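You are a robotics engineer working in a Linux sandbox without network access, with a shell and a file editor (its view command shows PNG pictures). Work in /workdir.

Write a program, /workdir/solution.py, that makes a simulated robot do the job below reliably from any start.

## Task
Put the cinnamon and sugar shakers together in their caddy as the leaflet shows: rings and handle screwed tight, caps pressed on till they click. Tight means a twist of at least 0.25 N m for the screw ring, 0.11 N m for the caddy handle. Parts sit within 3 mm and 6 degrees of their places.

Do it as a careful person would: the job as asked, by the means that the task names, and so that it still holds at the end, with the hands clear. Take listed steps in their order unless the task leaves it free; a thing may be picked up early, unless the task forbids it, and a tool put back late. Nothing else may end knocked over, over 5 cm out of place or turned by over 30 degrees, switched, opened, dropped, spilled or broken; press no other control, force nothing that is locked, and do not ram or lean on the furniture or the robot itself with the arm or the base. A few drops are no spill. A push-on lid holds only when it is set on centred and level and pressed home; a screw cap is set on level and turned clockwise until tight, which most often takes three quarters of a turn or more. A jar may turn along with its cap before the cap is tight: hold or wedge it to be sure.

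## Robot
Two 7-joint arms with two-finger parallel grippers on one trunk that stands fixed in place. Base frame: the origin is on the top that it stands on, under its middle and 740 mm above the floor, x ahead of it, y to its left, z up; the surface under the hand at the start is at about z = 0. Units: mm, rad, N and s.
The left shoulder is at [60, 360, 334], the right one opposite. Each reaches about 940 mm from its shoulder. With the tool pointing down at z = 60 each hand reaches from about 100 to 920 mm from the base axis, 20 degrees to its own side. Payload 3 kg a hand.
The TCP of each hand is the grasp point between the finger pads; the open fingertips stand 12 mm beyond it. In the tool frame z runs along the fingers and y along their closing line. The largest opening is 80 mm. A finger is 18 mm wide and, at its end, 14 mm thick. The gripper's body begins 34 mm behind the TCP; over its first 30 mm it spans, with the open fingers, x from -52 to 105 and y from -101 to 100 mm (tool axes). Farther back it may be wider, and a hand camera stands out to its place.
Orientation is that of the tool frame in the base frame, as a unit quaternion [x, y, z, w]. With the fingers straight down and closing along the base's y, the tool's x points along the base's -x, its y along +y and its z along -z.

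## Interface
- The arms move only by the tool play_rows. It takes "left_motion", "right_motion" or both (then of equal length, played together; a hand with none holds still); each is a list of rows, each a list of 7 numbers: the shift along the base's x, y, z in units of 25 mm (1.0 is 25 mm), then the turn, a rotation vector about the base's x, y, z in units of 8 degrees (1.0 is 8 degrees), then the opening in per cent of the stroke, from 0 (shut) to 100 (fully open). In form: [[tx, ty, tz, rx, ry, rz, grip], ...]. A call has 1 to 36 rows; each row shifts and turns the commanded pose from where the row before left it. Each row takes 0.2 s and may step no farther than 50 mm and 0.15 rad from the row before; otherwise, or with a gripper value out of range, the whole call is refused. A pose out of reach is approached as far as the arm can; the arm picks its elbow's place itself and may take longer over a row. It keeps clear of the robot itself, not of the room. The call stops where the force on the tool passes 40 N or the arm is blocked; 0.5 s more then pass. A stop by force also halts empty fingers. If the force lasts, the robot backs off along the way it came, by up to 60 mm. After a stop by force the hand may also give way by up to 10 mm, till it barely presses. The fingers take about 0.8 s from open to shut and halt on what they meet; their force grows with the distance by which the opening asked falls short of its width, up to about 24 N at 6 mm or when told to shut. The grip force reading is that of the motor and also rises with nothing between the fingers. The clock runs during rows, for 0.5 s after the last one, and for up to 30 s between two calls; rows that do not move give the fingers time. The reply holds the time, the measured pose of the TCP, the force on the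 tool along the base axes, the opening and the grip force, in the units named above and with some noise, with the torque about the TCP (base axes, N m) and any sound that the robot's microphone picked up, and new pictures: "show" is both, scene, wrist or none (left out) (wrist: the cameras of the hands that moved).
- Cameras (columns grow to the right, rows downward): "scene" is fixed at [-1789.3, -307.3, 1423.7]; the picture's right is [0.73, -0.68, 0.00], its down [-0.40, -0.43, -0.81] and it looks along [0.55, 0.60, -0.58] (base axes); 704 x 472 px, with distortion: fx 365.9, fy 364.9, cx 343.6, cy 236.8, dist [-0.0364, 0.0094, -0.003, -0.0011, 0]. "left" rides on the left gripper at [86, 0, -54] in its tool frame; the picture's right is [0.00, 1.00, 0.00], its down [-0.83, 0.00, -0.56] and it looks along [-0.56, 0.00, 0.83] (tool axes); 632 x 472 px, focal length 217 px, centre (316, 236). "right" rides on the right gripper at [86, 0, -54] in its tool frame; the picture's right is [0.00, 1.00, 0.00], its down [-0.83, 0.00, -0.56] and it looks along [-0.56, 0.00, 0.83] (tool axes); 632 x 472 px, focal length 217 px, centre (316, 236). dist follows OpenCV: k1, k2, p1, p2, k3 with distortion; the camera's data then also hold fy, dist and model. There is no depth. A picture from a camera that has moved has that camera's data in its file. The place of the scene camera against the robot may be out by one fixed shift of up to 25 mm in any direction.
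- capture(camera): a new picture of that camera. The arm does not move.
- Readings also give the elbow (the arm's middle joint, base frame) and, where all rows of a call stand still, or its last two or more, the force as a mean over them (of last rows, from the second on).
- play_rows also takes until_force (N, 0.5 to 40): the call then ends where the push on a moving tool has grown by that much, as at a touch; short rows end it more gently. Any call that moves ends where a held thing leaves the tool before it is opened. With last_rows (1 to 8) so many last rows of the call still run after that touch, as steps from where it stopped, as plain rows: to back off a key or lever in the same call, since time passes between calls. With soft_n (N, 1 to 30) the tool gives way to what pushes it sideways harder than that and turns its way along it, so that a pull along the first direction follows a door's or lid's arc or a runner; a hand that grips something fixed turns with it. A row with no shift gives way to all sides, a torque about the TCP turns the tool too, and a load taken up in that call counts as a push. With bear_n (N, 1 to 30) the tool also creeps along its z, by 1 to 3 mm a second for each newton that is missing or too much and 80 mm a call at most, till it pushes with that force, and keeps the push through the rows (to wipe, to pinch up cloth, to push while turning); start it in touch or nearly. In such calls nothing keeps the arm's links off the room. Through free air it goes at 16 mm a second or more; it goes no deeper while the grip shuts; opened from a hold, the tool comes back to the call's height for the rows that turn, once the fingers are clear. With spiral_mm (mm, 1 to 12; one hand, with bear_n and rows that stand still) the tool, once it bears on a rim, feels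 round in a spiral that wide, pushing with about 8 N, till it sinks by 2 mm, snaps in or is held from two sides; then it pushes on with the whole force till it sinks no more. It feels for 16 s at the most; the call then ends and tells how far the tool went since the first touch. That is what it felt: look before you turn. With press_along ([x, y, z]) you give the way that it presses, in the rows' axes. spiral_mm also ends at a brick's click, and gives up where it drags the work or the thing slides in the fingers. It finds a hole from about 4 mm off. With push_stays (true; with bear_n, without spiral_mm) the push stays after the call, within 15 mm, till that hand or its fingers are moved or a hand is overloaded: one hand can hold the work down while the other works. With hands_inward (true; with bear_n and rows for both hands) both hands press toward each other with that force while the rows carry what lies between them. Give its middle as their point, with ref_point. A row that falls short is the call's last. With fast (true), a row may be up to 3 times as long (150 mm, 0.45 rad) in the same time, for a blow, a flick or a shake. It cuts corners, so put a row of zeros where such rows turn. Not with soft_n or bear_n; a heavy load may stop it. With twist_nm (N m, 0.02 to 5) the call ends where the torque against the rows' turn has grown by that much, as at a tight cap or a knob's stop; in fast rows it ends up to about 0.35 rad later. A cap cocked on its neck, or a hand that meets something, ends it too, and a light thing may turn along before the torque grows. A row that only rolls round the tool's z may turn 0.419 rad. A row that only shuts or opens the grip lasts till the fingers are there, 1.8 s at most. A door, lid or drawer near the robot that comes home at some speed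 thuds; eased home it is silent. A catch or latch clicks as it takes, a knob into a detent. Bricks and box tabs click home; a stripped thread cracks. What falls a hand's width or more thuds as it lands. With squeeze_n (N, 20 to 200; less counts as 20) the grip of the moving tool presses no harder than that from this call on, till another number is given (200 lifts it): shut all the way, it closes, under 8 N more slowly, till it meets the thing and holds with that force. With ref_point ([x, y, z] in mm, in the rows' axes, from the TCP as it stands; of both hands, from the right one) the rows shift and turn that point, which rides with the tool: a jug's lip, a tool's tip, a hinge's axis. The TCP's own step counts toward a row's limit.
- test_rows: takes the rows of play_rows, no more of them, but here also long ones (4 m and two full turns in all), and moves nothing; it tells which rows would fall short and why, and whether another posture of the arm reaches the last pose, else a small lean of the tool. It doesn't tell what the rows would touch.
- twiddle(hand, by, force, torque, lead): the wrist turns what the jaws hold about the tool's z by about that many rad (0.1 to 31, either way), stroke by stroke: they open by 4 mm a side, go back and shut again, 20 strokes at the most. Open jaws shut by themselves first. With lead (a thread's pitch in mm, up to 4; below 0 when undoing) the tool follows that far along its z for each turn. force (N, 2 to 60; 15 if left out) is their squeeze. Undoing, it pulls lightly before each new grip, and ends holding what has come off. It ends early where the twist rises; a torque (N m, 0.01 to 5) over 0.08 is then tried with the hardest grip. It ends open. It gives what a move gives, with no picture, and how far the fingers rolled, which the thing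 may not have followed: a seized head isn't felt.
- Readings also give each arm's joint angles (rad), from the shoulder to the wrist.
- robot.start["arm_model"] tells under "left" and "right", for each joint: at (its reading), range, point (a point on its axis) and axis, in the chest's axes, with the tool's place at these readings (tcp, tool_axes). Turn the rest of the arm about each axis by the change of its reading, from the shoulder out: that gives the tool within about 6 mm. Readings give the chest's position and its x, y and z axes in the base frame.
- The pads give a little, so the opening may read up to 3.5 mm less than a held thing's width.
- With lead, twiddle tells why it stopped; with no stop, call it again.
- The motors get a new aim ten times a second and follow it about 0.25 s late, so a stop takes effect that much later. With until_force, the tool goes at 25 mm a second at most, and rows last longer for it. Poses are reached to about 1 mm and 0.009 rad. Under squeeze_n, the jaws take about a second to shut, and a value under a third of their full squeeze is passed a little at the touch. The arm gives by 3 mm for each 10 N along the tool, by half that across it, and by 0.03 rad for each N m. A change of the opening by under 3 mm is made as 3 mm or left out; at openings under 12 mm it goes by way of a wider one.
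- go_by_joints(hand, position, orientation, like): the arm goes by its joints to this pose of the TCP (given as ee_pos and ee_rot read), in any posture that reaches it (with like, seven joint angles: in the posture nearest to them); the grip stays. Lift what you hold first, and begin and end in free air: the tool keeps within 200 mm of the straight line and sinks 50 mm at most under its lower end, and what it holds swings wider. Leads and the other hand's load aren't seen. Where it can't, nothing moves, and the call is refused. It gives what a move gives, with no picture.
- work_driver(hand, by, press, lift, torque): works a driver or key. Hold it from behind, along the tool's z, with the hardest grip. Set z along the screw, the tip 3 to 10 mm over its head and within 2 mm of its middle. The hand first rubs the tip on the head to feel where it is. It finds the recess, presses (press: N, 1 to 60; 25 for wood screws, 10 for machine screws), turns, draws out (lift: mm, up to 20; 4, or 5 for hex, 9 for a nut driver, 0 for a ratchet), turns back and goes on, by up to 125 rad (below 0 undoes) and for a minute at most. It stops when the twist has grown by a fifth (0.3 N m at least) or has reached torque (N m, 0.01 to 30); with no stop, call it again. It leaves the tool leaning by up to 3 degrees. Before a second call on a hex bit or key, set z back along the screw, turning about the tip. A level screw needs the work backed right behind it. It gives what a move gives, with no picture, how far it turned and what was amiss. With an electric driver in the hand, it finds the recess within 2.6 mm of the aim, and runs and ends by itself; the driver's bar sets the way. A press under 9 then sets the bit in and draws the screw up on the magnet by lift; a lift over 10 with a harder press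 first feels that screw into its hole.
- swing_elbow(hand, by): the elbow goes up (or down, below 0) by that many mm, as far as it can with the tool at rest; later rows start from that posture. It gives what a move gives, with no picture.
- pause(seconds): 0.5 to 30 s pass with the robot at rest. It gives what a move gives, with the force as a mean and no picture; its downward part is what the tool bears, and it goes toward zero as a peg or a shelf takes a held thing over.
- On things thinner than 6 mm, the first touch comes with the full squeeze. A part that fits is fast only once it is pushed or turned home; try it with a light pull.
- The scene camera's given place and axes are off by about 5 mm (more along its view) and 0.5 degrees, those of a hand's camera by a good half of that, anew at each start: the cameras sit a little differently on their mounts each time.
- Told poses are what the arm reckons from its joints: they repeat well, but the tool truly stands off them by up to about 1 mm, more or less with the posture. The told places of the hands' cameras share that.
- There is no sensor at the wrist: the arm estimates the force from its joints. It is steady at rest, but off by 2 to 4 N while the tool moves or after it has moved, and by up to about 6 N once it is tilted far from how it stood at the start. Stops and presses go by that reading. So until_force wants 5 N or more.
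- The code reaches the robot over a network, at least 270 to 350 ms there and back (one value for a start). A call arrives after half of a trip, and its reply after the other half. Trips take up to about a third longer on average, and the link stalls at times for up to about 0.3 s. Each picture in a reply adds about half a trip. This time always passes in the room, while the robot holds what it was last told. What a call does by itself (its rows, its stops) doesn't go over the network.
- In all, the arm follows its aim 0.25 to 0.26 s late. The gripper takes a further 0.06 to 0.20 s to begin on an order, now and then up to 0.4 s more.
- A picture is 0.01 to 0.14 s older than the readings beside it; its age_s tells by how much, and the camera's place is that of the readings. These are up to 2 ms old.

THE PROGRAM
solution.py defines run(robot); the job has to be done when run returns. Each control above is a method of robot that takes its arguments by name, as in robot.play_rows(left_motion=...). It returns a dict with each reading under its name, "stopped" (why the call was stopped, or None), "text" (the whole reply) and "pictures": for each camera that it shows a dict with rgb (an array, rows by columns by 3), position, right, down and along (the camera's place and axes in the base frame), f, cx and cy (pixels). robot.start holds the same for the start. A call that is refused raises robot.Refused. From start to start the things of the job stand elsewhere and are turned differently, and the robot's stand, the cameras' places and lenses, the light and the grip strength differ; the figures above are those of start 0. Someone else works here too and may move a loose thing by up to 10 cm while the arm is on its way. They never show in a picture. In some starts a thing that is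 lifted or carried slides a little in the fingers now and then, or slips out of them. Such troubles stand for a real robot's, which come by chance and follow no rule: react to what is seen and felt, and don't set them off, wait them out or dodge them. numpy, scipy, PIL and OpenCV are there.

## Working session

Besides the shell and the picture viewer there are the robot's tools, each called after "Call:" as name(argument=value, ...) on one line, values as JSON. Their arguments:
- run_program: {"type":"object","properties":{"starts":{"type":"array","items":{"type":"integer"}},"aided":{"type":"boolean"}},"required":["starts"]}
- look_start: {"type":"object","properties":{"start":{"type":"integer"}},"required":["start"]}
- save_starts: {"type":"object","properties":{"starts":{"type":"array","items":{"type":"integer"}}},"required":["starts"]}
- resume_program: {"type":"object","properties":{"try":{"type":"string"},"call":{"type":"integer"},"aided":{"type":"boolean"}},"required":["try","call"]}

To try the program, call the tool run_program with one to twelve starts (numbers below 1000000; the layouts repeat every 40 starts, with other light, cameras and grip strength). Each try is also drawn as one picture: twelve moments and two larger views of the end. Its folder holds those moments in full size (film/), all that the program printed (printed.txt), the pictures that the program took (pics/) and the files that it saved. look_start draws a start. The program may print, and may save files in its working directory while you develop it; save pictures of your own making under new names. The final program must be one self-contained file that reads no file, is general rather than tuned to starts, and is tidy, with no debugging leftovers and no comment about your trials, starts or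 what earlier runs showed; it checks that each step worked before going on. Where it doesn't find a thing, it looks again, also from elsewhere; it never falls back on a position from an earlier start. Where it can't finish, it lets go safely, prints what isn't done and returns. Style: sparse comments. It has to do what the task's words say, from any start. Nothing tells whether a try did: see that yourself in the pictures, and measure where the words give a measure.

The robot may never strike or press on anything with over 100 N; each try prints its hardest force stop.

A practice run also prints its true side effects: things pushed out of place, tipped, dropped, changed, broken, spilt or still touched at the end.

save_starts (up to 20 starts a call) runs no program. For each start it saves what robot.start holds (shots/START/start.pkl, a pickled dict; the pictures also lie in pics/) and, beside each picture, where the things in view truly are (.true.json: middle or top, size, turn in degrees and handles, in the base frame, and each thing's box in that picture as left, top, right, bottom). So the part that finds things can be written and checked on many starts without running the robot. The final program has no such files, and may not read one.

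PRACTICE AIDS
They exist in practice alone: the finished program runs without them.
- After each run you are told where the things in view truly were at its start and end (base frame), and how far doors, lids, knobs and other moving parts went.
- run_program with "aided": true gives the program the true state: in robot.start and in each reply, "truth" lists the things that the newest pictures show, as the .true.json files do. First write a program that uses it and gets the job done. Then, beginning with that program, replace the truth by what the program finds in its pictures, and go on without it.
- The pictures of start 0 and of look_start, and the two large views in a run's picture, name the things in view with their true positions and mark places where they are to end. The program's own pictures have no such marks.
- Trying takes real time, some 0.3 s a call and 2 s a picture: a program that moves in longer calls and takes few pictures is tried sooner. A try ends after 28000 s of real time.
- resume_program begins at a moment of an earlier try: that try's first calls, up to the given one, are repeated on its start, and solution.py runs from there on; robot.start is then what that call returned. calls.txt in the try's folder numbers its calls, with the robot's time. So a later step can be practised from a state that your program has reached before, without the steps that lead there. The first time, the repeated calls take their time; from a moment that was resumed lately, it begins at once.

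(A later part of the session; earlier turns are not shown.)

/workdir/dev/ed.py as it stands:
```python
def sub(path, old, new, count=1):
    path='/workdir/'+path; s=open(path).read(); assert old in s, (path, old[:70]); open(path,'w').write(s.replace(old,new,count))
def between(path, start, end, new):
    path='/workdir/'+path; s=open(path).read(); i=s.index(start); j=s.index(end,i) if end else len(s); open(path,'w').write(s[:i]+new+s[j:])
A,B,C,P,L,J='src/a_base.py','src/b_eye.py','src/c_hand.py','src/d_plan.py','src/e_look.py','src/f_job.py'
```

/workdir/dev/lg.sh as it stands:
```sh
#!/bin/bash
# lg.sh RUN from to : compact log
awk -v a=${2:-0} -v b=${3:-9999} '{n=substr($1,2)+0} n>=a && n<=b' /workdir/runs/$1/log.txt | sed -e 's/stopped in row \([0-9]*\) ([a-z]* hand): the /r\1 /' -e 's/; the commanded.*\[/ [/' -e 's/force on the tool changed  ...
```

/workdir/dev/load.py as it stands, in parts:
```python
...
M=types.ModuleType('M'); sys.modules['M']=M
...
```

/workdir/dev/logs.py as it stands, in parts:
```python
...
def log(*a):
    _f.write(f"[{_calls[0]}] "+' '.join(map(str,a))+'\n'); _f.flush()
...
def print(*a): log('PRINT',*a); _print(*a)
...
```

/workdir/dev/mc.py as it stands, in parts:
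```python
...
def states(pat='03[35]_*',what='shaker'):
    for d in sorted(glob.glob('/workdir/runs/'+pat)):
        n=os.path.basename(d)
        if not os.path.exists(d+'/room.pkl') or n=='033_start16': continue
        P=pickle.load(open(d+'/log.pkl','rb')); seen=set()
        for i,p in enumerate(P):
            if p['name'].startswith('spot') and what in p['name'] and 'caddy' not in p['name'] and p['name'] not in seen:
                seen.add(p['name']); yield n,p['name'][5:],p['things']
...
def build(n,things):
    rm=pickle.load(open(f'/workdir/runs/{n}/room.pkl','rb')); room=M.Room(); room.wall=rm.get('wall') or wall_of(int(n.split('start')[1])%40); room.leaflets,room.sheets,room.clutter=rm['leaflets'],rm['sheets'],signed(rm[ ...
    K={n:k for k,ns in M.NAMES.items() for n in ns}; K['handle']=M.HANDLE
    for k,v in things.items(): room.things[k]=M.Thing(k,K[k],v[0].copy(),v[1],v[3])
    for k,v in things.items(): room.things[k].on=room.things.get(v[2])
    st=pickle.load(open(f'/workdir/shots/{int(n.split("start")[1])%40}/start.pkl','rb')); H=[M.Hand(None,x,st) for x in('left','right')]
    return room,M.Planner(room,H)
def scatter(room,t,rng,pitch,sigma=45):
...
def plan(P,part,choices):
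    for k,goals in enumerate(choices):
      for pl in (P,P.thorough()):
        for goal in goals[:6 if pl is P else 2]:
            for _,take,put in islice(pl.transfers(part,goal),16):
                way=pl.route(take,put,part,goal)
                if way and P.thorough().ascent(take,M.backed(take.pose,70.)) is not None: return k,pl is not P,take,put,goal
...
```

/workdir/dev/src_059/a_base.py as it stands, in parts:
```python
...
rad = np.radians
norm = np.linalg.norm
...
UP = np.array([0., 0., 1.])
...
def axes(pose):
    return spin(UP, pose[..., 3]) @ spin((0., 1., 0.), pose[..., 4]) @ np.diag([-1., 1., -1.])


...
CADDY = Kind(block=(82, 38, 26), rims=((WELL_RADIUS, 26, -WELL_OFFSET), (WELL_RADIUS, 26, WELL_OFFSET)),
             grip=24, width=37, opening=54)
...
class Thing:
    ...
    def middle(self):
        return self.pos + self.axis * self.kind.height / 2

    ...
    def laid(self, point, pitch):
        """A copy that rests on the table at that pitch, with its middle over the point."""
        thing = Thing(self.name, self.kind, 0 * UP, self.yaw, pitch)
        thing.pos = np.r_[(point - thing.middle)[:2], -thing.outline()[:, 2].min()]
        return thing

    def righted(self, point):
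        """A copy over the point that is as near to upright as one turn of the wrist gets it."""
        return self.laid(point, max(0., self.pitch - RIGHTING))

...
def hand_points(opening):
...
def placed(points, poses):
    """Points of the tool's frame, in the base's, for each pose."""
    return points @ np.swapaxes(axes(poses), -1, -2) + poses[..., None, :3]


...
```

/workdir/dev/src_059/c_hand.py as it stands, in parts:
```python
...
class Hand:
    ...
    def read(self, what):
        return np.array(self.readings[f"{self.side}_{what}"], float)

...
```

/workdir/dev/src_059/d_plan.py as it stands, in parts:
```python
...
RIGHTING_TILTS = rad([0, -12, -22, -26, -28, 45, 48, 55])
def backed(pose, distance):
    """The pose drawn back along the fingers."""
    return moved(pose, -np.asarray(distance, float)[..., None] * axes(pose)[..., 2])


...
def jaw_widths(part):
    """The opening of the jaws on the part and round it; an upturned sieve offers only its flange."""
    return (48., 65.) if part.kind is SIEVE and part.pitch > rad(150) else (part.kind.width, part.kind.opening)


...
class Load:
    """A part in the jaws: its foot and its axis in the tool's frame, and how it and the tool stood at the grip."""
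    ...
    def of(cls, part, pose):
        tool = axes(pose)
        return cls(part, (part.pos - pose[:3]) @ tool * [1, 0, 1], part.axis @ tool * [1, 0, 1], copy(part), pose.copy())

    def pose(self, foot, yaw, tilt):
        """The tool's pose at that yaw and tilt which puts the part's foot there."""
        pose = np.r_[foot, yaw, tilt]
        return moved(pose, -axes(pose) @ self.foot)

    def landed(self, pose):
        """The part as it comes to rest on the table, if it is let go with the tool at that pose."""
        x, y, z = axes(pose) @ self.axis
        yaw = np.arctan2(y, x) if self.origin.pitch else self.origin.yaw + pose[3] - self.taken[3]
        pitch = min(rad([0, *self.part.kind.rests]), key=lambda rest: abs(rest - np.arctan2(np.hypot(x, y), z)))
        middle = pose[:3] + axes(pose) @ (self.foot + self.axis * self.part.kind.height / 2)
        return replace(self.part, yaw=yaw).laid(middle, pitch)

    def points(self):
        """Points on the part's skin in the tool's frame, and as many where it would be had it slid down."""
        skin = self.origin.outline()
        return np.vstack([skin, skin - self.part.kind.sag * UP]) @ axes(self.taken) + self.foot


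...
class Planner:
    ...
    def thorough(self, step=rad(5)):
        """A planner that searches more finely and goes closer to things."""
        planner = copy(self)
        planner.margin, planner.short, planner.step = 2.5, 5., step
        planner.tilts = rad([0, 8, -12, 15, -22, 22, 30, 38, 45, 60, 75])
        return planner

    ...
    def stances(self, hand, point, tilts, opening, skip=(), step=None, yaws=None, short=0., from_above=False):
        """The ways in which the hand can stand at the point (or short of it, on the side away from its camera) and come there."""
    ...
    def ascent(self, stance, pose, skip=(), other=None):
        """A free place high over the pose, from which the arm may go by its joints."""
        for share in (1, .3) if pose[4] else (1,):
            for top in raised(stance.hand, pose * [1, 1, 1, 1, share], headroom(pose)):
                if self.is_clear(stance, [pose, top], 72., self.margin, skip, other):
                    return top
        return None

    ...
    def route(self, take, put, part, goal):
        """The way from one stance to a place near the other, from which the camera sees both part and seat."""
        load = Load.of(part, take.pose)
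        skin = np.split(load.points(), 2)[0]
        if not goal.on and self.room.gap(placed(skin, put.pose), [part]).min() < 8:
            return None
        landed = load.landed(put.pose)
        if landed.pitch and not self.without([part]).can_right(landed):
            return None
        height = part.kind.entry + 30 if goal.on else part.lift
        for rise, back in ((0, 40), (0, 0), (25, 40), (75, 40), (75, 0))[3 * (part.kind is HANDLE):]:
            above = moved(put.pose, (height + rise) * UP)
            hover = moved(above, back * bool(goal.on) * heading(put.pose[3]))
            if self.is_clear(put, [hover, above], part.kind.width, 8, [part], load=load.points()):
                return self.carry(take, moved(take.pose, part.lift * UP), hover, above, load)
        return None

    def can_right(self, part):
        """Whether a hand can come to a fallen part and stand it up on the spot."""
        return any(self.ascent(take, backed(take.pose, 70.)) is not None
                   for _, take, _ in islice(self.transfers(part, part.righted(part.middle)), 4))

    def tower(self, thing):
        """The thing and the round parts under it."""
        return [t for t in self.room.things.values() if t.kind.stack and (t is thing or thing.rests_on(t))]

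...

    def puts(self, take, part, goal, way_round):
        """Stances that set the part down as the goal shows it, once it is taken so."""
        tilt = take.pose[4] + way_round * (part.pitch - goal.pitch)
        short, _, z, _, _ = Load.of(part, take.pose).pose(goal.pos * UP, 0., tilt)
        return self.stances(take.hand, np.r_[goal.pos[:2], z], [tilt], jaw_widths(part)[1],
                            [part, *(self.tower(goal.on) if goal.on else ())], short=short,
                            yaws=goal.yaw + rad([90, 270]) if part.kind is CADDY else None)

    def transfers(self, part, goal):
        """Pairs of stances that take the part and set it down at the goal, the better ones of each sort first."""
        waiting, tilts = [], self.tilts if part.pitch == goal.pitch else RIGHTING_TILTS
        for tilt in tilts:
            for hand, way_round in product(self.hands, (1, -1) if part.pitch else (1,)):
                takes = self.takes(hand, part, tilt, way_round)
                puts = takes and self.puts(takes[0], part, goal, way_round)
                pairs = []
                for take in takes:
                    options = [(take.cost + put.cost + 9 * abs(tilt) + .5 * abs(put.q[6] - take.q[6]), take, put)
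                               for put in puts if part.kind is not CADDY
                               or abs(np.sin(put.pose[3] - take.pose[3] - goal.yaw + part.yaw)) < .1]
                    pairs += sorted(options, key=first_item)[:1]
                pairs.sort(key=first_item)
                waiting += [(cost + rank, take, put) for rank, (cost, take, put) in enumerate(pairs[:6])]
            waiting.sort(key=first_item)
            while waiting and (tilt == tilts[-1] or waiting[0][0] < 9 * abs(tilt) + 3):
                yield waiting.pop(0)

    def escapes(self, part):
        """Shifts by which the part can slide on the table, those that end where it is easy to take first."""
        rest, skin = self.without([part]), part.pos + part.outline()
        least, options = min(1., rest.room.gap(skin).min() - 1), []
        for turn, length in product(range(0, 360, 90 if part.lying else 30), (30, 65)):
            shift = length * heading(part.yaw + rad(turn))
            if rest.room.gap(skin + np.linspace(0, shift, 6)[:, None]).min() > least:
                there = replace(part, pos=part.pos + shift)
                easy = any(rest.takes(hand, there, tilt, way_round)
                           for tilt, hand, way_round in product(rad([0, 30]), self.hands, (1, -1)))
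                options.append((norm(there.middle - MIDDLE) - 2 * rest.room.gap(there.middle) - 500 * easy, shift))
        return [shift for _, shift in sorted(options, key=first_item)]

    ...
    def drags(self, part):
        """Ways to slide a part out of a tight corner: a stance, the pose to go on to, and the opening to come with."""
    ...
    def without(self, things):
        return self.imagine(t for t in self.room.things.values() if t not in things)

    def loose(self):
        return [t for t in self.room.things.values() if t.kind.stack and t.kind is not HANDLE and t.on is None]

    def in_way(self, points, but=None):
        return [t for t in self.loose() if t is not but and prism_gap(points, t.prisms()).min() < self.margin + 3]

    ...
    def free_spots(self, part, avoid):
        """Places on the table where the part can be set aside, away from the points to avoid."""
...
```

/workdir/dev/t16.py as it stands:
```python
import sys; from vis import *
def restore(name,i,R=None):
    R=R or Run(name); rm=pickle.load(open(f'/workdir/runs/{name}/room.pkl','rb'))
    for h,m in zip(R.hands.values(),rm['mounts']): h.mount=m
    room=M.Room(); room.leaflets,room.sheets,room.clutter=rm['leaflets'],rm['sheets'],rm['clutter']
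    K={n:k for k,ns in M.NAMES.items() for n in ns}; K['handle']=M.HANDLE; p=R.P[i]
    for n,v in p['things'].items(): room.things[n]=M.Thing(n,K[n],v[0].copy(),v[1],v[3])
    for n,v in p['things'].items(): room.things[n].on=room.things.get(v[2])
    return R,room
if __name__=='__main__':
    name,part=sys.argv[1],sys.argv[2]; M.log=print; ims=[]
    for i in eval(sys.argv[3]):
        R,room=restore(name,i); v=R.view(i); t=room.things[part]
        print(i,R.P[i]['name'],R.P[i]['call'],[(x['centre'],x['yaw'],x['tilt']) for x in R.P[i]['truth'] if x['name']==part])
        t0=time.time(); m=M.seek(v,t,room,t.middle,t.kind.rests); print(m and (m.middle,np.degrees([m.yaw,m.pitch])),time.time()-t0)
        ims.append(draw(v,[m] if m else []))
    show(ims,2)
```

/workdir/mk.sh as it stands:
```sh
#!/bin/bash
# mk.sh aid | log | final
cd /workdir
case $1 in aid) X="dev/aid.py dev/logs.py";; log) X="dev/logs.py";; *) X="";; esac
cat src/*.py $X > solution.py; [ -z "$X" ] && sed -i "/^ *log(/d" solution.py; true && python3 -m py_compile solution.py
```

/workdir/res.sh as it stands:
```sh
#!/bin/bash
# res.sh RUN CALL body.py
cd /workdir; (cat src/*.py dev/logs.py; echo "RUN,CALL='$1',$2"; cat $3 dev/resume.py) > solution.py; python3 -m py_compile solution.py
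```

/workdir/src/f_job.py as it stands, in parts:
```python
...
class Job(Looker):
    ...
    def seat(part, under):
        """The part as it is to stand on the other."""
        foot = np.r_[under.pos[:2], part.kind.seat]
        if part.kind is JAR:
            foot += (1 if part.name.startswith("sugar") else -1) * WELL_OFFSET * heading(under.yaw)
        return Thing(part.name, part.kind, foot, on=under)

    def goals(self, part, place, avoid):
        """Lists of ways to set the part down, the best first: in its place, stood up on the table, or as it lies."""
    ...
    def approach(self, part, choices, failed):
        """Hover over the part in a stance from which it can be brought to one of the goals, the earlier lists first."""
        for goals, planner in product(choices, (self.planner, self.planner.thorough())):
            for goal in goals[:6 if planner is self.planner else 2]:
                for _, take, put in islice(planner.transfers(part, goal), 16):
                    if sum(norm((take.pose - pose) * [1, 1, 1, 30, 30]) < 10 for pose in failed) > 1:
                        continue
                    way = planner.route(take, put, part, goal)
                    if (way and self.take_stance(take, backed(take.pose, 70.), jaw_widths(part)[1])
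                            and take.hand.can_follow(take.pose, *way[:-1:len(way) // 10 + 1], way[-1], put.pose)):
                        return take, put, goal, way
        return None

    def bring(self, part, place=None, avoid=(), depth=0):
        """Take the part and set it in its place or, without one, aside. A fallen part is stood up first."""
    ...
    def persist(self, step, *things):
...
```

```bash
cd /workdir && ./mk.sh log && cd dev && cat load.py | head -20; cat > t57.py <<'E'
from mc import *
n='059_start220'
L=pickle.load(open(f'/workdir/runs/{n}/log.pkl','rb'))
p=next(p for p in L if p['call']>=499)
room,P=build(n,p['things']); t=room.things['white cap']; print(t.pos,t.pitch)
J=M.Job.__new__(M.Job); J.planner=P
G=J.goals(t,None,())
for pl in (P,P.thorough()):
    for goal in G[0][:3]:
        T=list(pl.transfers(t,goal)); print(goal.pos.round(),np.degrees(goal.pitch),len(T))
        for c,take,put in T[:8]:
            load=M.Load.of(t,take.pose); landed=load.landed(put.pose)
            print('  ',take.hand.side,take.pose[:3].round(),np.degrees(take.pose[3:]).round(),put.pose[:3].round(),np.degrees(put.pose[3:]).round(),pl.route(take,put,t,goal) is not None, np.degrees(landed.pitch),pl.without([t]).can_right(landed))
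E
python3 t57.py
```

```text
import sys,types,pickle,time,numpy as np,os
sys.path.insert(0,'/workdir/dev'); from layouts import *
M=types.ModuleType('M'); sys.modules['M']=M
for f in sorted(os.listdir('/workdir/src')):
    if f.endswith('.py'): exec(compile(open(f'/workdir/src/{f}').read(),f'/workdir/src/{f}','exec'),M.__dict__)
def wall_of(s): return 615. if s==10 else 665. if s in(12,17,21,22,27,33) else 715.
def world(s):
    st=pickle.load(open(f'/workdir/shots/{s}/start.pkl','rb')); H=[M.Hand(None,x,st) for x in('left','right')]
    room=M.Room(); room.wall=wall_of(s); fill(M,room,layout(s)); return H,room,M.Planner(room,H)
np.set_printoptions(precision=2,suppress=True,linewidth=160)
M.log=lambda *a: None
[240.29 120.23  16.  ] 3.141592653589793
[240. 120.  24.] 98.0 0
[195.  60.  24.] 98.0 0
[ 375. -180.   24.] 98.0 0
[240. 120.  24.] 98.0 32
   right [245. 120.  17.] [174. -26.] [240. 120.  29.] [24. 56.] False 90.0 False
   right [245. 120.  17.] [179. -26.] [240. 120.  29.] [24. 56.] False 90.0 False
   right [245. 119.  17.] [169. -28.] [240. 120.  29.] [24. 54.] False 90.0 False
   right [245. 121.  17.] [184. -26.] [240. 120.  29.] [24. 56.] False 90.0 False
   right [245. 120.  17.] [174. -28.] [240. 120.  29.] [24. 54.] False 90.0 False
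   right [245. 121.  17.] [189. -26.] [240. 120.  29.] [24. 56.] False 90.0 False
   left [245. 120.  17.] [-188.  -26.] [240. 120.  29.] [27. 56.] False 90.0 False
   right [245. 120.  17.] [179. -28.] [240. 120.  29.] [24. 54.] False 90.0 False
[195.  60.  24.] 98.0 32
   right [245. 120.  17.] [174. -26.] [195.  60.  29.] [52. 56.] False 90.0 False
   right [245. 120.  17.] [179. -26.] [195.  60.  29.] [52. 56.] False 90.0 False
   right [245. 119.  17.] [169. -28.] [195.  60.  29.] [52. 54.] False 90.0 False
   right [245. 121.  17.] [184. -26.] [195.  60.  29.] [52. 56.] False 90.0 False
   right [245. 120.  17.] [174. -28.] [195.  60.  29.] [52. 54.] False 90.0 False
   right [245. 121.  17.] [189. -26.] [195.  60.  29.] [52. 56.] False 90.0 False
   right [245. 120.  17.] [179. -28.] [195.  60.  29.] [52. 54.] False 90.0 False
   right [245. 121.  17.] [194. -26.] [195.  60.  29.] [52. 56.] False 90.0 False
[ 375. -180.   24.] 98.0 32
   right [245. 120.  17.] [174. -26.] [ 375. -180.   29.] [-30.  56.] False 90.0 False
   right [245. 120.  17.] [179. -26.] [ 375. -180.   29.] [-30.  56.] False 90.0 False
   right [245. 119.  17.] [169. -28.] [ 375. -180.   29.] [-35.  54.] False 90.0 False
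   right [245. 121.  17.] [184. -26.] [ 375. -180.   29.] [-30.  56.] False 90.0 False
   right [245. 120.  17.] [174. -28.] [ 375. -180.   29.] [-35.  54.] False 90.0 False
   left [245. 120.  17.] [-188.  -26.] [ 375. -180.   29.] [-170.   56.] False 90.0 False
   right [245. 121.  17.] [189. -26.] [ 375. -180.   29.] [-30.  56.] False 90.0 False
   right [245. 120.  17.] [179. -28.] [ 375. -180.   29.] [-35.  54.] False 90.0 False
```

```bash
cd /workdir/dev && python3 - <<'E'
from ed import *
sub(A,'''    def righted(self, point):''','''    def settled(self):
        """A copy that has come to rest on the table."""
        return self.laid(self.middle, min(rad([0, *self.kind.rests]), key=lambda rest: abs(rest - self.pitch)))

    def righted(self, point):''')
between(P,'''        pitch = min(rad([0, *self.part.kind.rests])''','''    def points(self):''','''        foot = pose[:3] + axes(pose) @ self.foot
        return replace(self.part, pos=foot, yaw=yaw, pitch=np.arctan2(np.hypot(x, y), z)).settled()

''')
sub(P,'''        landed = load.landed(put.pose)
        if landed.pitch and not self.without([part]).can_right(landed):
            return None
''','')
between(P,'''    def puts(self, take''','''                pairs = []''','''    def puts(self, take, part, goal, way_round, yaw):
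        """Stances that set the part down as the goal shows it, once it is taken so; with a yaw, lying that way."""
        tilt = take.pose[4] + way_round * (part.pitch - goal.pitch)
        short, _, z, _, _ = Load.of(part, take.pose).pose(goal.pos * UP, 0., tilt)
        yaws = None if yaw is None else yaw + rad([90 + 90 * way_round])
        return self.stances(take.hand, np.r_[goal.pos[:2], z], [tilt], jaw_widths(part)[1],
                            [part, *(self.tower(goal.on) if goal.on else ())], short=short,
                            yaws=goal.yaw + rad([90, 270]) if part.kind is CADDY else yaws)

    def transfers(self, part, goal, yaw=None):
        """Pairs of stances that take the part and set it down at the goal, the better ones of each sort first."""
        waiting, tilts = [], self.tilts if part.pitch == goal.pitch else RIGHTING_TILTS
        for tilt in tilts:
            for hand, way_round in product(self.hands, (1, -1) if part.pitch else (1,)):
                takes = self.takes(hand, part, tilt, way_round)
                puts = takes and self.puts(takes[0], part, goal, way_round, yaw)
''')
sub(P,'''    def escapes(self, part):''','''    def useful_transfers(self, part, goal):
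        """The best transfers after which the part stands, or lies so that it can be stood up."""
        landed, others = goal.settled(), self.without([part])
        if landed.lying:
            for yaw in rad(np.arange(0, 360, 30)):
                if others.can_right(replace(goal, yaw=yaw).settled()):
                    yield from islice(self.transfers(part, goal, yaw), 4)
        elif not landed.pitch or others.can_right(landed):
            yield from islice(self.transfers(part, goal), 16)

    def escapes(self, part):''')
sub(J,'islice(planner.transfers(part, goal), 16)','planner.useful_transfers(part, goal)')
s=open('mc.py').read().replace('islice(pl.transfers(part,goal),16)','pl.useful_transfers(part,goal)'); open('mc.py','w').write(s)
E
cat > t57.py <<'E'
from mc import *
n='059_start220'
L=pickle.load(open(f'/workdir/runs/{n}/log.pkl','rb'))
p=next(p for p in L if p['call']>=476)
room,P=build(n,p['things']); t=room.things['white cap']; t.pos[:2]=315,206; print(t.pos,t.pitch)
J=M.Job.__new__(M.Job); J.planner=P
for k in range(3):
    t0=time.time(); r=plan(P,t,J.goals(t,None,()))
    if not r: print('none'); break
    kk,th,take,put,goal=r
    print(kk,th,take.hand.side,take.pose[:3].round(),np.degrees(take.pose[3:]).round(),take.cost,put.pose[:3].round(),np.degrees(put.pose[3:]).round(),put.cost,time.time()-t0)
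    x=M.Load.of(t,take.pose).landed(put.pose); t.pos,t.yaw,t.pitch=x.pos,x.yaw,x.pitch; print(t.pos,np.degrees([t.yaw,t.pitch]))
    if not t.pitch: break
    T=P.without([t]).thorough(); t0=time.time(); print([int(T.can_right(M.replace(t,yaw=M.rad(y)))) for y in range(0,360,15)],time.time()-t0)
E
python3 t57.py
```

```text
[315. 206.  16.] 3.141592653589793
1 True right [315. 206.  14.] [76.  0.] 0.13897189684574593 [270. 135.  14.] [77.  0.] 0.13927051376781244 55.10556697845459
[270. 135.  16.] [-102.97  180.  ]
[1, 1, 1, 1, 1, 1, 1, 1, 1, 1, 1, 1, 1, 1, 1, 1, 1, 1, 1, 1, 1, 1, 1, 1] 65.41845417022705
1 True right [270. 135.  14.] [42.  0.] 0.13470821698435764 [240. 120.  14.] [44.  0.] 0.13339689037192798 51.893224239349365
[240. 120.  16.] [-135.54  180.  ]
[1, 1, 1, 1, 1, 1, 1, 1, 1, 1, 1, 1, 1, 1, 1, 1, 1, 1, 1, 1, 1, 1, 1, 1] 66.04767441749573
1 True right [240. 120.  14.] [44.  0.] 0.13339689037192798 [240. 120.  14.] [44.  0.] 0.13339689037192798 50.23812532424927
[240. 120.  16.] [-135.54  180.  ]
[1, 1, 1, 1, 1, 1, 1, 1, 1, 1, 1, 1, 1, 1, 1, 1, 1, 1, 1, 1, 1, 1, 1, 1] 71.46331834793091
```

```bash
cd /workdir/dev && cat > t58.py <<'E'
from mc import *
n='059_start220'
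L=pickle.load(open(f'/workdir/runs/{n}/log.pkl','rb'))
p=next(p for p in L if p['call']>=476)
room,P=build(n,p['things']); t=room.things['white cap']
print({k:v.pos.round() for k,v in room.things.items() if v.on is None},room.leaflets)
T=P.without([t]).thorough()
print(np.round(P.free_spots(t,())))
for spot in ([240,120,0],[375,-180,0]):
  for y in range(0,360,45):
    t.yaw=M.rad(y); x=t.laid(np.array(spot,float),np.pi/2); g=x.righted(x.middle); out=[]
    for tilt in M.RIGHTING_TILTS:
        for h,w in product(T.hands,(1,-1)):
            tk=T.takes(h,x,tilt,w)
            if tk:
                pt=T.puts(tk[0],x,g,w,None); z=M.Load.of(x,tk[0].pose).pose(g.pos*M.UP,0.,tilt+w*M.RIGHTING)[2]
                if -30<np.degrees(tilt+w*M.RIGHTING)<65: out.append(f'{h.side[0]}{np.degrees(tilt):.0f}/{w}:{len(pt)} z{z:.0f}')
    print(spot,y,out)
E
python3 t58.py
```

```text
{'white cap': array([270., 136.,  16.]), 'holder': array([283., 278.,  -0.]), 'caddy': array([341.,  -0.,   0.])} [(np.float64(598.9165433016161), np.float64(90.78123104824263), np.float64(0.03490658503988659), 139, 212, 0, 267, 0.51), (np.float64(663.0), np.float64(-786.0), np.float64(0.0), 139, 212, 0, 267, 0.51)]
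[[ 240.  120.    0.]
 [ 210.   75.    0.]
 [ 375. -180.    0.]
 [ 315.  150.    0.]
 [ 405. -225.    0.]
 [ 360.  180.    0.]
 [ 180.  135.    0.]
 [ 345. -225.    0.]]
[240, 120, 0] 0 ['l-22/1:0 z20', 'r-22/1:0 z20', 'l-26/1:0 z20', 'r-26/1:0 z20', 'l-28/1:0 z20', 'r-28/1:0 z20']
[240, 120, 0] 45 ['l-22/1:0 z20', 'r-22/1:0 z20', 'l-26/1:0 z20', 'r-26/1:0 z20', 'l-28/1:0 z20', 'r-28/1:0 z20']
[240, 120, 0] 90 ['l-22/1:0 z20', 'l-26/1:0 z20']
[240, 120, 0] 135 []
[240, 120, 0] 180 []
[240, 120, 0] 225 ['r-22/1:0 z20']
[240, 120, 0] 270 ['r-22/1:0 z20', 'l-26/1:0 z20', 'r-26/1:0 z20', 'l-28/1:0 z20', 'r-28/1:0 z20']
[240, 120, 0] 315 []
[375, -180, 0] 0 ['l-22/1:0 z20', 'r-22/1:0 z20', 'l-26/1:0 z20', 'r-26/1:0 z20', 'l-28/1:0 z20', 'r-28/1:0 z20']
[375, -180, 0] 45 ['l-22/1:0 z20', 'r-22/1:0 z20', 'l-26/1:0 z20', 'r-26/1:0 z20']
[375, -180, 0] 90 ['l-22/1:0 z20', 'l-26/1:0 z20', 'l-28/1:0 z20']
[375, -180, 0] 135 ['l-22/1:0 z20', 'r-22/1:0 z20', 'l-26/1:0 z20', 'r-26/1:0 z20', 'l-28/1:0 z20', 'r-28/1:0 z20']
[375, -180, 0] 180 ['l-22/1:0 z20', 'l-26/1:0 z20', 'l55/-1:42 z20', 'r55/-1:36 z20']
[375, -180, 0] 225 []
[375, -180, 0] 270 ['l-22/1:0 z20', 'r-22/1:0 z20', 'l-26/1:0 z20', 'r-26/1:0 z20', 'l-28/1:0 z20', 'r-28/1:0 z20', 'r55/-1:36 z20']
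[375, -180, 0] 315 ['l-22/1:0 z20', 'r-22/1:0 z20', 'l-26/1:0 z20', 'r-26/1:0 z20', 'l-28/1:0 z20', 'r-28/1:0 z20', 'r55/-1:37 z20']
```

```bash
cd /workdir/dev && python3 - <<'E'
from ed import *
sub(P,'''            for yaw in rad(np.arange(0, 360, 30)):
                if others''','''            for yaw in rad(np.arange(0, 360, 30)) if any(self.transfers(part, goal)) else ():
                if others''')
sub(J,'''goals[:6 if planner is self.planner else 2]''','''goals if part.pitch else goals[:6 if planner is self.planner else 2]''')
E
cat > mc3.py <<'E'
from mc import *
from collections import Counter
def solve(room,P,t):
    J=M.Job.__new__(M.Job); J.planner=P; s=''
    for _ in range(7):
        ch=J.goals(t,None,())
        r=plan(P,t,ch)
        if r:
            k,th,take,put,goal=r
            x=M.Load.of(t,take.pose).landed(put.pose)
            if not x.pitch: return s+'R'
            s+='m' if goal.pitch==t.pitch else 'h'; t.pos,t.yaw,t.pitch=x.pos,x.yaw,x.pitch; continue
        bare=P.without([x for x in P.loose() if x is not t]); opts=[]
        for cost,take,put in bare.transfers(t,ch[0][0]):
            pts=M.placed(M.hand_points(M.jaw_widths(t)[1]),np.array([take.pose,put.pose,M.backed(take.pose,40.)])).reshape(-1,3); w=P.in_way(pts,t)
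            if w: opts.append((cost+6*len(w),w))
        if opts:
            for x in min(opts,key=M.first_item)[1]: del room.things[x.name]; s+='c'
            continue
        d=next((d for d in P.thorough().drags(t) if P.thorough().ascent(d[0],M.backed(d[0].pose,70.)) is not None),None)
        if not d: return s+'X'
        sh=(d[1]-d[0].pose)[:3]*[1,1,0]; sh*=1-8*t.lying/M.norm(sh); t.pos=t.pos+sh; s+='p'
    return s+'X'
if __name__=='__main__':
    rng=np.random.default_rng(int(sys.argv[1])); T=float(sys.argv[2]); specs=[a.split(':') for a in sys.argv[3:]]
    S={w:list(states('03[35]_*',w)) for w,_ in specs}; t00=time.time(); bad=[]
    while time.time()-t00<T:
        for w,pitch in specs:
            n,name,things=S[w][rng.integers(len(S[w]))]
            room,P=build(n,things); t=room.things[name]; scatter(room,t,rng,M.rad(float(pitch))); m=t.middle.round(); st=(t.pos,t.yaw,t.pitch); t0=time.time(); r=solve(room,P,t)
            print(w,pitch,n[4:],m,round(np.degrees(st[1])),r,round(time.time()-t0),flush=True)
            if r[-1]=='X': bad.append((n,name,things,*st)); pickle.dump(bad,open(f'fl{sys.argv[1]}.pkl','wb'))
E
export OMP_NUM_THREADS=1 OPENBLAS_NUM_THREADS=1
(timeout 2400 python3 mc3.py 1 1500 cap:180 cap:90 > o1.txt 2>&1 &) ; (timeout 2400 python3 mc3.py 2 1500 ring:180 ring:90 sieve:180 sieve:113 > o2.txt 2>&1 &) ; sleep 570; cat o1.txt o2.txt
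```

```text
cap 180 start122 [ 273. -123.    8.] 198 hR 15
cap 90 start122 [356. 110.  22.] 119 mR 52
cap 180 start122 [ 315. -161.    8.] 145 mmmmmmmX 309
cap 90 start127 [ 169. -141.   22.] 101 mR 66
cap 180 start122 [ 218. -174.    8.] 195 hR 23
cap 90 start122 [ 296. -155.   22.] 42 X 5
cap 180 start121 [288. 181.   8.] 231 mhR 89
cap 90 start124 [276.  12.  22.] 302 pR 7
ring 180 start127 [ 303. -172.    8.] 216 hR 78
ring 90 start120 [437. -29.  28.] 156 mR 58
sieve 180 start125 [270. 187.  12.] 246 mmmmmmmX 386
sieve 113 start125 [231. 208.  21.] 184 ppmR 19
```

```bash
cd /workdir/dev && pkill -f mc3.py; sed -i 's/for goal in goals\[:6 if pl is P else 2\]:/for goal in goals if part.pitch else goals[:6 if pl is P else 2]:/' mc.py
export OMP_NUM_THREADS=1 OPENBLAS_NUM_THREADS=1
(timeout 2400 python3 mc3.py 1 1100 cap:180 cap:90 > o1.txt 2>&1 &) ; (timeout 2400 python3 mc3.py 2 1100 ring:180 ring:90 sieve:180 sieve:113 > o2.txt 2>&1 &) ; sleep 1; cd ..; grep -h "slipped out" runs/*/printed.txt | sort | uniq -c | sort -rn; grep -h "OFF" runs/*/log.txt | grep -v handle | awk '{for(i=1;i<=NF;i++) if($i=="tilt" && $(i+1)>10) print $3,$4,$(i+1)}' | sort | uniq -c; for f in runs/*/log.txt; do grep -H "OFF" $f | grep -v handle | awk -v f=$f '{for(i=1;i<=NF;i++) if($i=="tilt" && $(i+1)>10) {print f,$3,$4,$(i+1); exit}}'; done; sleep 560
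```

```text
      8 Trying again with the first ring: it slipped out of the fingers
      6 Trying again with the second ring: it slipped out of the fingers
      5 Trying again with the caddy: it slipped out of the fingers
      4 Trying again with the sugar shaker: it slipped out of the fingers
      3 white cap: it slipped out of the fingers
      3 Trying again with the white cap: it slipped out of the fingers
      2 Trying again with the cinnamon shaker: it slipped out of the fingers
      2 Trying again with the brown cap: it slipped out of the fingers
      1 Trying again with the gold sieve: it slipped out of the fingers
      1 brown cap 14
      2 brown cap 17
      1 cinnamon shaker 14
      2 cinnamon shaker 17
      6 cinnamon shaker 90
      1 first ring 14
      2 first ring 17
      3 first ring 180
     18 first ring 90
      1 gold sieve 14
      2 gold sieve 17
      3 sugar shaker 90
      4 white cap 176
      1 white cap 177
      8 white cap 179
     56 white cap 180
      2 white cap 87
     21 white cap 90
runs/029_start3/log.txt white cap 180
runs/033_start0/log.txt cinnamon shaker 14
runs/033_start1/log.txt cinnamon shaker 90
runs/036_start129/log.txt sugar shaker 90
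runs/039_start1/log.txt cinnamon shaker 90
runs/040_start3/log.txt white cap 180
runs/041_start3/log.txt white cap 180
runs/046_start192/log.txt first ring 180
runs/059_start220/log.txt white cap 180
runs/059_start252/log.txt cinnamon shaker 90
```

```bash
sleep 570; cd /workdir/dev; cat o1.txt o2.txt
```

```text
cap 180 start122 [ 273. -123.    8.] 198 hR 19
cap 90 start122 [356. 110.  22.] 119 mR 63
cap 180 start122 [ 315. -161.    8.] 145 hR 71
cap 90 start127 [ 169. -141.   22.] 101 mR 74
cap 180 start122 [ 218. -174.    8.] 195 hR 25
cap 90 start122 [ 296. -155.   22.] 42 X 7
cap 180 start121 [288. 181.   8.] 231 hR 95
cap 90 start124 [276.  12.  22.] 302 pR 9
cap 180 start124 [ 318. -137.    8.] 295 hR 31
cap 90 start122 [302. -30.  22.] 3 pmR 70
cap 180 start127 [235. 158.   8.] 77 hR 38
cap 90 start124 [301. -61.  22.] 54 mR 94
cap 180 start0 [335. 104.   8.] 9 hR 24
cap 90 start122 [ 301. -189.   22.] 319 R 2
cap 180 start0 [ 325. -129.    8.] 299 hR 33
cap 90 start124 [191. -22.  22.] 135 mR 74
cap 180 start125 [ 281. -113.    8.] 228 hR 16
cap 90 start120 [264. -20.  22.] 155 mR 86
cap 180 start127 [305. 216.   8.] 196 mhR 188
cap 90 start127 [162. 297.  22.] 92 pX 5
cap 180 start120 [309. -16.   8.] 46 hR 26
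ring 180 start127 [ 303. -172.    8.] 216 hR 86
ring 90 start120 [437. -29.  28.] 156 mR 63
sieve 180 start125 [270. 187.  12.] 246 hR 93
sieve 113 start125 [231. 208.  21.] 184 ppmR 32
ring 180 start125 [258. -46.   8.] 169 mhR 262
ring 90 start128 [182. -63.  28.] 73 R 5
sieve 180 start122 [353. 245.  12.] 164 hR 39
sieve 113 start127 [416.  43.  21.] 350 X 2
ring 180 start127 [234. -19.   8.] 62 hR 96
ring 90 start124 [ 390. -193.   28.] 300 R 7
sieve 180 start121 [262. 208.  12.] 181 hR 36
sieve 113 start0 [359. -20.  21.] 222 pmR 12
ring 180 start3 [272. -64.   8.] 200 hR 43
ring 90 start122 [270.   4.  28.] 282 mR 113
sieve 180 start0 [ 271. -208.   12.] 40 hR 27
sieve 113 start0 [322. 187.  21.] 327 mR 6
ring 180 start122 [ 246. -113.    8.] 277 hR 21
ring 90 start128 [372.  52.  28.] 241 mR 72
sieve 180 start128 [ 383. -161.   12.] 351 hR 24
sieve 113 start128 [346.  36.  21.] 223 mR 9
```

```bash
cd /workdir && pkill -f mc3.py; cat > dev/b15.py <<'E'
def _body(self):
    things=self.things; caddy=things['caddy']; cap=things['white cap']
    self.unsure.add(cap)
    self.bring(cap,self.seat(cap,things['second ring'])); self.persist(self.press,cap)
    self.bring(things["handle"], self.seat(things["handle"], caddy))
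    self.persist(self.screw_handle, things["handle"])
E
./res.sh 059_start220 464 dev/b15.py
```

```text
(no output)
```

Call:
resume_program(try="059_start220", call=464, aided=true)

```text
start 220: the program ran to its end; ended at 1517 s after 181 calls; force stops 0; side effects: none; picture: runs/063_start220/film.png
truly, at the start (base frame, mm): shaker caddy middle [290.0, -72.0, 19.0], turned -101.0 degrees; cinnamon shaker middle [357.0, -294.0, 41.0], turned 5.0 degrees; gold sieve middle [229.0, 61.0, 12.0], turned -164.0 degrees; sugar shaker middle [64.0, 234.0, 41.0], turned 55.0 degrees; silver sieve middle [171.0, -232.0, 12.0], turned 65.0 degrees; screw ring middle [161.0, -100.0, 7.0], turned 117.0 degrees; brown cap middle [397.0, -108.0, 8.0], turned -61.0 degrees; screw ring middle [388.0, 259.0, 7.0], turned 35.0 degrees; white cap middle [260.0, 374.0, 8.0], turned -49.0 degrees; caddy handle middle [284.0, 278.0, 77.0], turned 60.0 degrees; leaflet middle [555.0, 89.0, 133.0], turned -88.0 degrees; candied cherry middle [373.0, -496.0, 14.0], turned 20.0 degrees; candied orange middle [374.0, -563.0, 12.0], turned -15.0 degrees; candied cherry middle [317.0, -499.0, 14.0], turned -1.0 degrees; fruit dish middle [317.0, -530.0, 6.0], turned -90.0 degrees; handle holder middle [284.0, 278.0, 15.0], turned -120.0 degrees
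truly, at the end (base frame, mm): shaker caddy middle [342.0, -3.0, 19.0], turned -143.0 degrees; cinnamon shaker middle [378.0, 24.0, 49.0], turned -143.0 degrees; sugar shaker middle [306.0, -29.0, 49.0], turned -107.0 degrees; screw ring middle [378.0, 24.0, 86.0], turned 142.0 degrees; brown cap middle [378.0, 24.0, 103.0], turned -41.0 degrees; screw ring middle [306.0, -29.0, 86.0], turned -15.0 degrees; white cap middle [306.0, -29.0, 103.0], turned 129.0 degrees; caddy handle middle [342.0, -3.0, 98.0], turned 54.0 degrees; leaflet middle [623.0, -780.0, 133.0], turned -90.0 degrees
Trying again with the white cap: stopped in row 7 (left hand): the held thing left the tool; the commanded pose is now the measured one
The shakers stand assembled in their caddy.
```

```bash
cd /workdir && dev/lg.sh 063_start220 0 999 150 | grep -v " seek \|pinpoint? " | head -n 90
```

```text
[0] BRING white cap white cap
[0] TAKE_STANCE left:[319. 203. 17.] y-46 t48 
[8] GRASP white cap left:[319. 203. 17.] y-46 t48
[9] FOLLOW white cap 
[9] found [315.58 206.63 0. ] 0.75
[9] pinpoint white cap 0.81 [315.87 206.36 16. ]
[9] OFF white cap [315. 206. 0.] err [ 0.9 0.4 16. ] tilt 180 dyaw 0
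[12] DELIVER white cap left:[ 375. -180. 29.] y-180 t-34 white cap 
[14] play_rows left [305.6, 128.8, 94.5] [-0.4, 0.5, 0.2] r7 held thing left the tool []
[14] PRINT Trying again with the white cap: r7 held thing left the tool; the commanded pose is now the measured one
[14] RECOVER
[14] PUT_BACK 
[17] OVERLOOK [315.73 206.4 8. ]
[17] TAKE_STANCE right:[316. 206. 205.] y81 t0 
[25] FOLLOW white cap [315.73 206.4 8. ] 
[25] found [310.63 148.72 0. ] 0.72
[25] TAKE_STANCE right:[306. 149. 17.] y179 t48 
[30] GRASP white cap right:[306. 149. 17.] y179 t48
[31] FOLLOW white cap 
[31] found [310.22 147.53 0. ] 0.75
[31] pinpoint white cap 0.81 [309.94 147.54 16. ]
[31] OFF white cap [311. 148. 0.] err [-1.1 -0.5 16. ] tilt 180 dyaw 0
[34] DELIVER white cap right:[ 375. -180. 29.] y180 t-34 white cap 
[39] play_rows right [376.7, -179.3, 29.9] [0.9, 2.6, -0.5] r10 touch []
[39] touch [0.89 0.7 6.89]
[42] pinpoint white cap 0.15 [ 374.01 -168.27 22. ]
[42] FOLLOW white cap 
[42] found [ 332.71 -165.25 0. ] 0.47
[42] OFF white cap [ 333. -167. 0.] err [-2.5 1.6 16. ] tilt 180 dyaw 0
[42] TAKE_STANCE left:[ 335. -167. 17.] y-23 t48 
[49] GRASP white cap left:[ 335. -167. 17.] y-23 t48
[50] pinpoint white cap 0.85 [ 333.75 -167.32 16. ]
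[50] OFF white cap [ 333. -167. 0.] err [ 0.7 -0.3 16. ] tilt 180 dyaw 0
[53] DELIVER white cap left:[ 375. -195. 29.] y-90 t-34 white cap 
[58] play_rows left [374.4, -195.4, 29.8] [-1.1, 2.5, 1.9] r10 touch []
[58] touch [-0.6 -0.2 6.78]
[61] pinpoint white cap 0.65 [ 366.49 -189.98 22. ]
[61] OFF white cap [ 366. -196. -10.] err [ 0.5 6. 32. ] tilt 87 dyaw 0
[61] TAKE_STANCE right:[ 367. -206. 27.] y-88 t55 
[68] GRASP white cap right:[ 367. -206. 27.] y-88 t55
[69] pinpoint white cap 0.45 [ 366.67 -188.52 22. ]
[69] OFF white cap [ 366. -196. -10.] err [ 0.7 7.5 32. ] tilt 87 dyaw 0
[72] DELIVER white cap right:[ 378. -195. 20.] y173 t-27 white cap 
[78] play_rows right [378.6, -196.1, 18.2] [1.1, 1.5, 1.4] r12 touch []
[78] touch [ 0.26 -0.67 4.12]
[81] FOLLOW white cap 
[81] found [ 372.36 -194.29 0. ] 0.56
[81] pinpoint white cap 0.55 [ 372.5 -194.26 0. ]
[81] doubt caddy 0.3 117
[81] FOLLOW caddy
[81] pinpoint caddy 0.51 [337.2 5.32 0. ]
[81] OFF caddy [341. 1. 0.] err [-3.8 4.3 0. ] tilt 0 dyaw 0
[81] OFF cinnamon shaker [376. 28. 8.] err [-3.1 7.7 0. ] tilt 0 dyaw 0
[81] OFF gold sieve [376. 29. 84.] err [-3.1 6.7 0. ] tilt 0 dyaw 0
[81] OFF sugar shaker [305. -27. 8.] err [-3. 4.4 0. ] tilt 0 dyaw 0
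[81] OFF silver sieve [306. -27. 84.] err [-4. 4.4 0. ] tilt 0 dyaw 0
[81] OFF first ring [376. 28. 79.] err [-3.1 7.7 -0.5] tilt 0 dyaw 0
[81] OFF brown cap [376. 29. 95.] err [-3.1 6.7 1. ] tilt 0 dyaw 0
[81] OFF second ring [305. -27. 79.] err [-3. 4.4 -0.5] tilt 0 dyaw 0
[81] true white cap [ 374. -196. 0.] err [-1.5 1.7 0. ] tilt 0 dyaw 0
[81] TAKE_STANCE left:[ 373. -194. 14.] y-46 t0 
[88] GRASP white cap left:[ 373. -194. 14.] y-46 t0
[89] pinpoint white cap 0.82 [ 374.95 -195.68 0. ]
[89] true white cap [ 374. -196. 0.] err [0.9 0.3 0. ] tilt 0 dyaw 0
[92] DELIVER white cap left:[302. -23. 110.] y-43 t0 white cap 
[95] load white cap 0.45 [ 0.03 -0. ]
[95] pinpoint second ring 0.75 [305.75 -27. 78.5 ]
[95] true white cap [332. -51. 137.] err [0.3 0.1 0.4] tilt 0 dyaw 0
[98] play_rows left [305.5, -27.8, 110.2] [-0.5, 2.7, -0.2] r13 touch []
[98] touch [-0.1 -0.94 6.4 ]
[101] pinpoint white cap 0.67 [305.89 -27.07 96. ]
[101] true white cap [306. -27. 96.] err [-0.1 -0.1 0. ] tilt 0 dyaw 0
[101] PRESS white cap
[101] TAKE_STANCE left:[306. -27. 124.] y-103 t0 
[106] pinpoint white cap 0.69 [306.07 -27.16 96. ]
[106] true white cap [306. -27. 96.] err [ 0.1 -0.2 0. ] tilt 0 dyaw 0
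[109] play_rows left [305.9, -27.0, 124.6] [-0.2, 0.4, 0.8] r7 touch []
[110] press [306.7 -28. 124.1] [-2.3 1.2 13. ] [False, False]
[111] press [307.2 -28.3 123.9] [-3.5 3.5 20. ] [False, False]
[112] play_rows left [307.1, -28.3, 123.1] [-5.3, 5.5, 25.6] ['heard: snap']
[112] press [307.1 -28.3 123.1] [-5.3 5.5 25.6] [True, False]
[115] pinpoint white cap 0.69 [306.72 -26.8 96. ]
[115] OFF caddy [341. 0. 0.] err [-3.8 5.3 0. ] tilt 0 dyaw 0
[115] true white cap [306. -28. 95.] err [0.7 1.2 1. ] tilt 0 dyaw 0
[115] BRING handle handle
[115] TAKE_STANCE right:[283. 278. 114.] y11 t30 
[123] GRASP handle right:[283. 278. 114.] y11 t30
[124] pinpoint handle 0.7 [282.52 278.46 5. ]
[124] true handle [284. 278. 5.] err [-1.5 0.5 0. ] tilt 0 dyaw 0
[127] DELIVER handle right:[337. 5. 139.] y8 t30 handle 
```

```bash
cd /workdir && dev/lg.sh 063_start220 127 999 150 | grep -v " seek \|pinpoint? \| touch " | head -n 40
./mk.sh log
```

```text
[127] DELIVER handle right:[337. 5. 139.] y8 t30 handle 
[130] load handle 0.26 [-0.03 -0.53]
[130] pinpoint caddy 0.63 [340.23 1.4 0. ]
[130] true handle [379. 10. 143.] err [-0.7 0.9 -0.5] tilt 0 dyaw 0
[132] SLIP_OVER_STUD handle 
[134] tap [11. 0.] False
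[136] tap [9. 0.] False
[138] tap [7. 0.] True
[140] tap [-12. 0.] False
[142] tap [-10. 0.] True
[142] chord 17
[144] tap [-1.5 0. ] False
[150] pinpoint handle 0.55 [340.58 1.5 30. ]
[150] true handle [341. 1. 30.] err [-0.4 0.5 0. ] tilt 0 dyaw 0
[150] SCREW_HANDLE handle
[150] TAKE_STANCE right:[341. 2. 161.] y97 t0 
[155] pinpoint handle 0.48 [340.22 1.7 30. ]
[155] true handle [341. 1. 30.] err [-0.8 0.7 0. ] tilt 0 dyaw 0
[158] twiddle [341. -0.6 158.2] [ 0.6 0.04 0.31 2.55 -0.02 0.55 1.68] 43.8 ['fingers rolled: 18.151', 'strokes: 7']
[159] twiddle right [341.3, -1.8, 157.1] [0.3, 1.2, -0.3] the twist at the wrist rose to the torque asked for []
[159] twiddle [341.3 -1.8 157.1] [ 0.43 0.04 0.47 2.55 -0.02 0.56 -1.87] 42.9 ['fingers rolled: 6.789', 'strokes: 5', 'stopped: the twist at the wrist
[163] more 0.13 [ 0.2 -3.6 13.9]
[164] more 0.21 [ 1.6 -1.4 13. ]
[165] more 0.29000000000000004 [ 2.5 -2. 12.8]
[166] more 0.24999999999999997 [ 3.1 0.6 12.5]
[167] more 0.19 [ 5.7 3.9 11.1]
[168] released 0.21000000000000002
[172] more 0.09 [ 0.3 0.9 12.6]
[173] more 0.2 [ 1.9 3.6 12. ]
[174] more 0.35000000000000003 [ 3.1 5.5 11.4]
[175] released 0.33
[178] pinpoint handle 0.56 [341.59 -1.35 25.5 ]
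[178] OFF caddy [342. -3. 0.] err [-1.8 4.4 0. ] tilt 0 dyaw 2
[178] OFF cinnamon shaker [378. 24. 8.] err [-3. 6. 0.] tilt 0 dyaw 0
[178] OFF gold sieve [378. 24. 84.] err [-3. 6. 0.] tilt 0 dyaw 0
[178] OFF first ring [378. 24. 79.] err [-3. 6. -0.5] tilt 0 dyaw 0
[178] OFF brown cap [378. 24. 95.] err [-3. 6. 1.] tilt 0 dyaw 0
[178] true handle [342. -3. 26.] err [-0.4 1.7 -0.5] tilt 0 dyaw 0
[178] PRINT The shakers stand assembled in their caddy.
[181] cpu 161.14599022200002 MB 190
```

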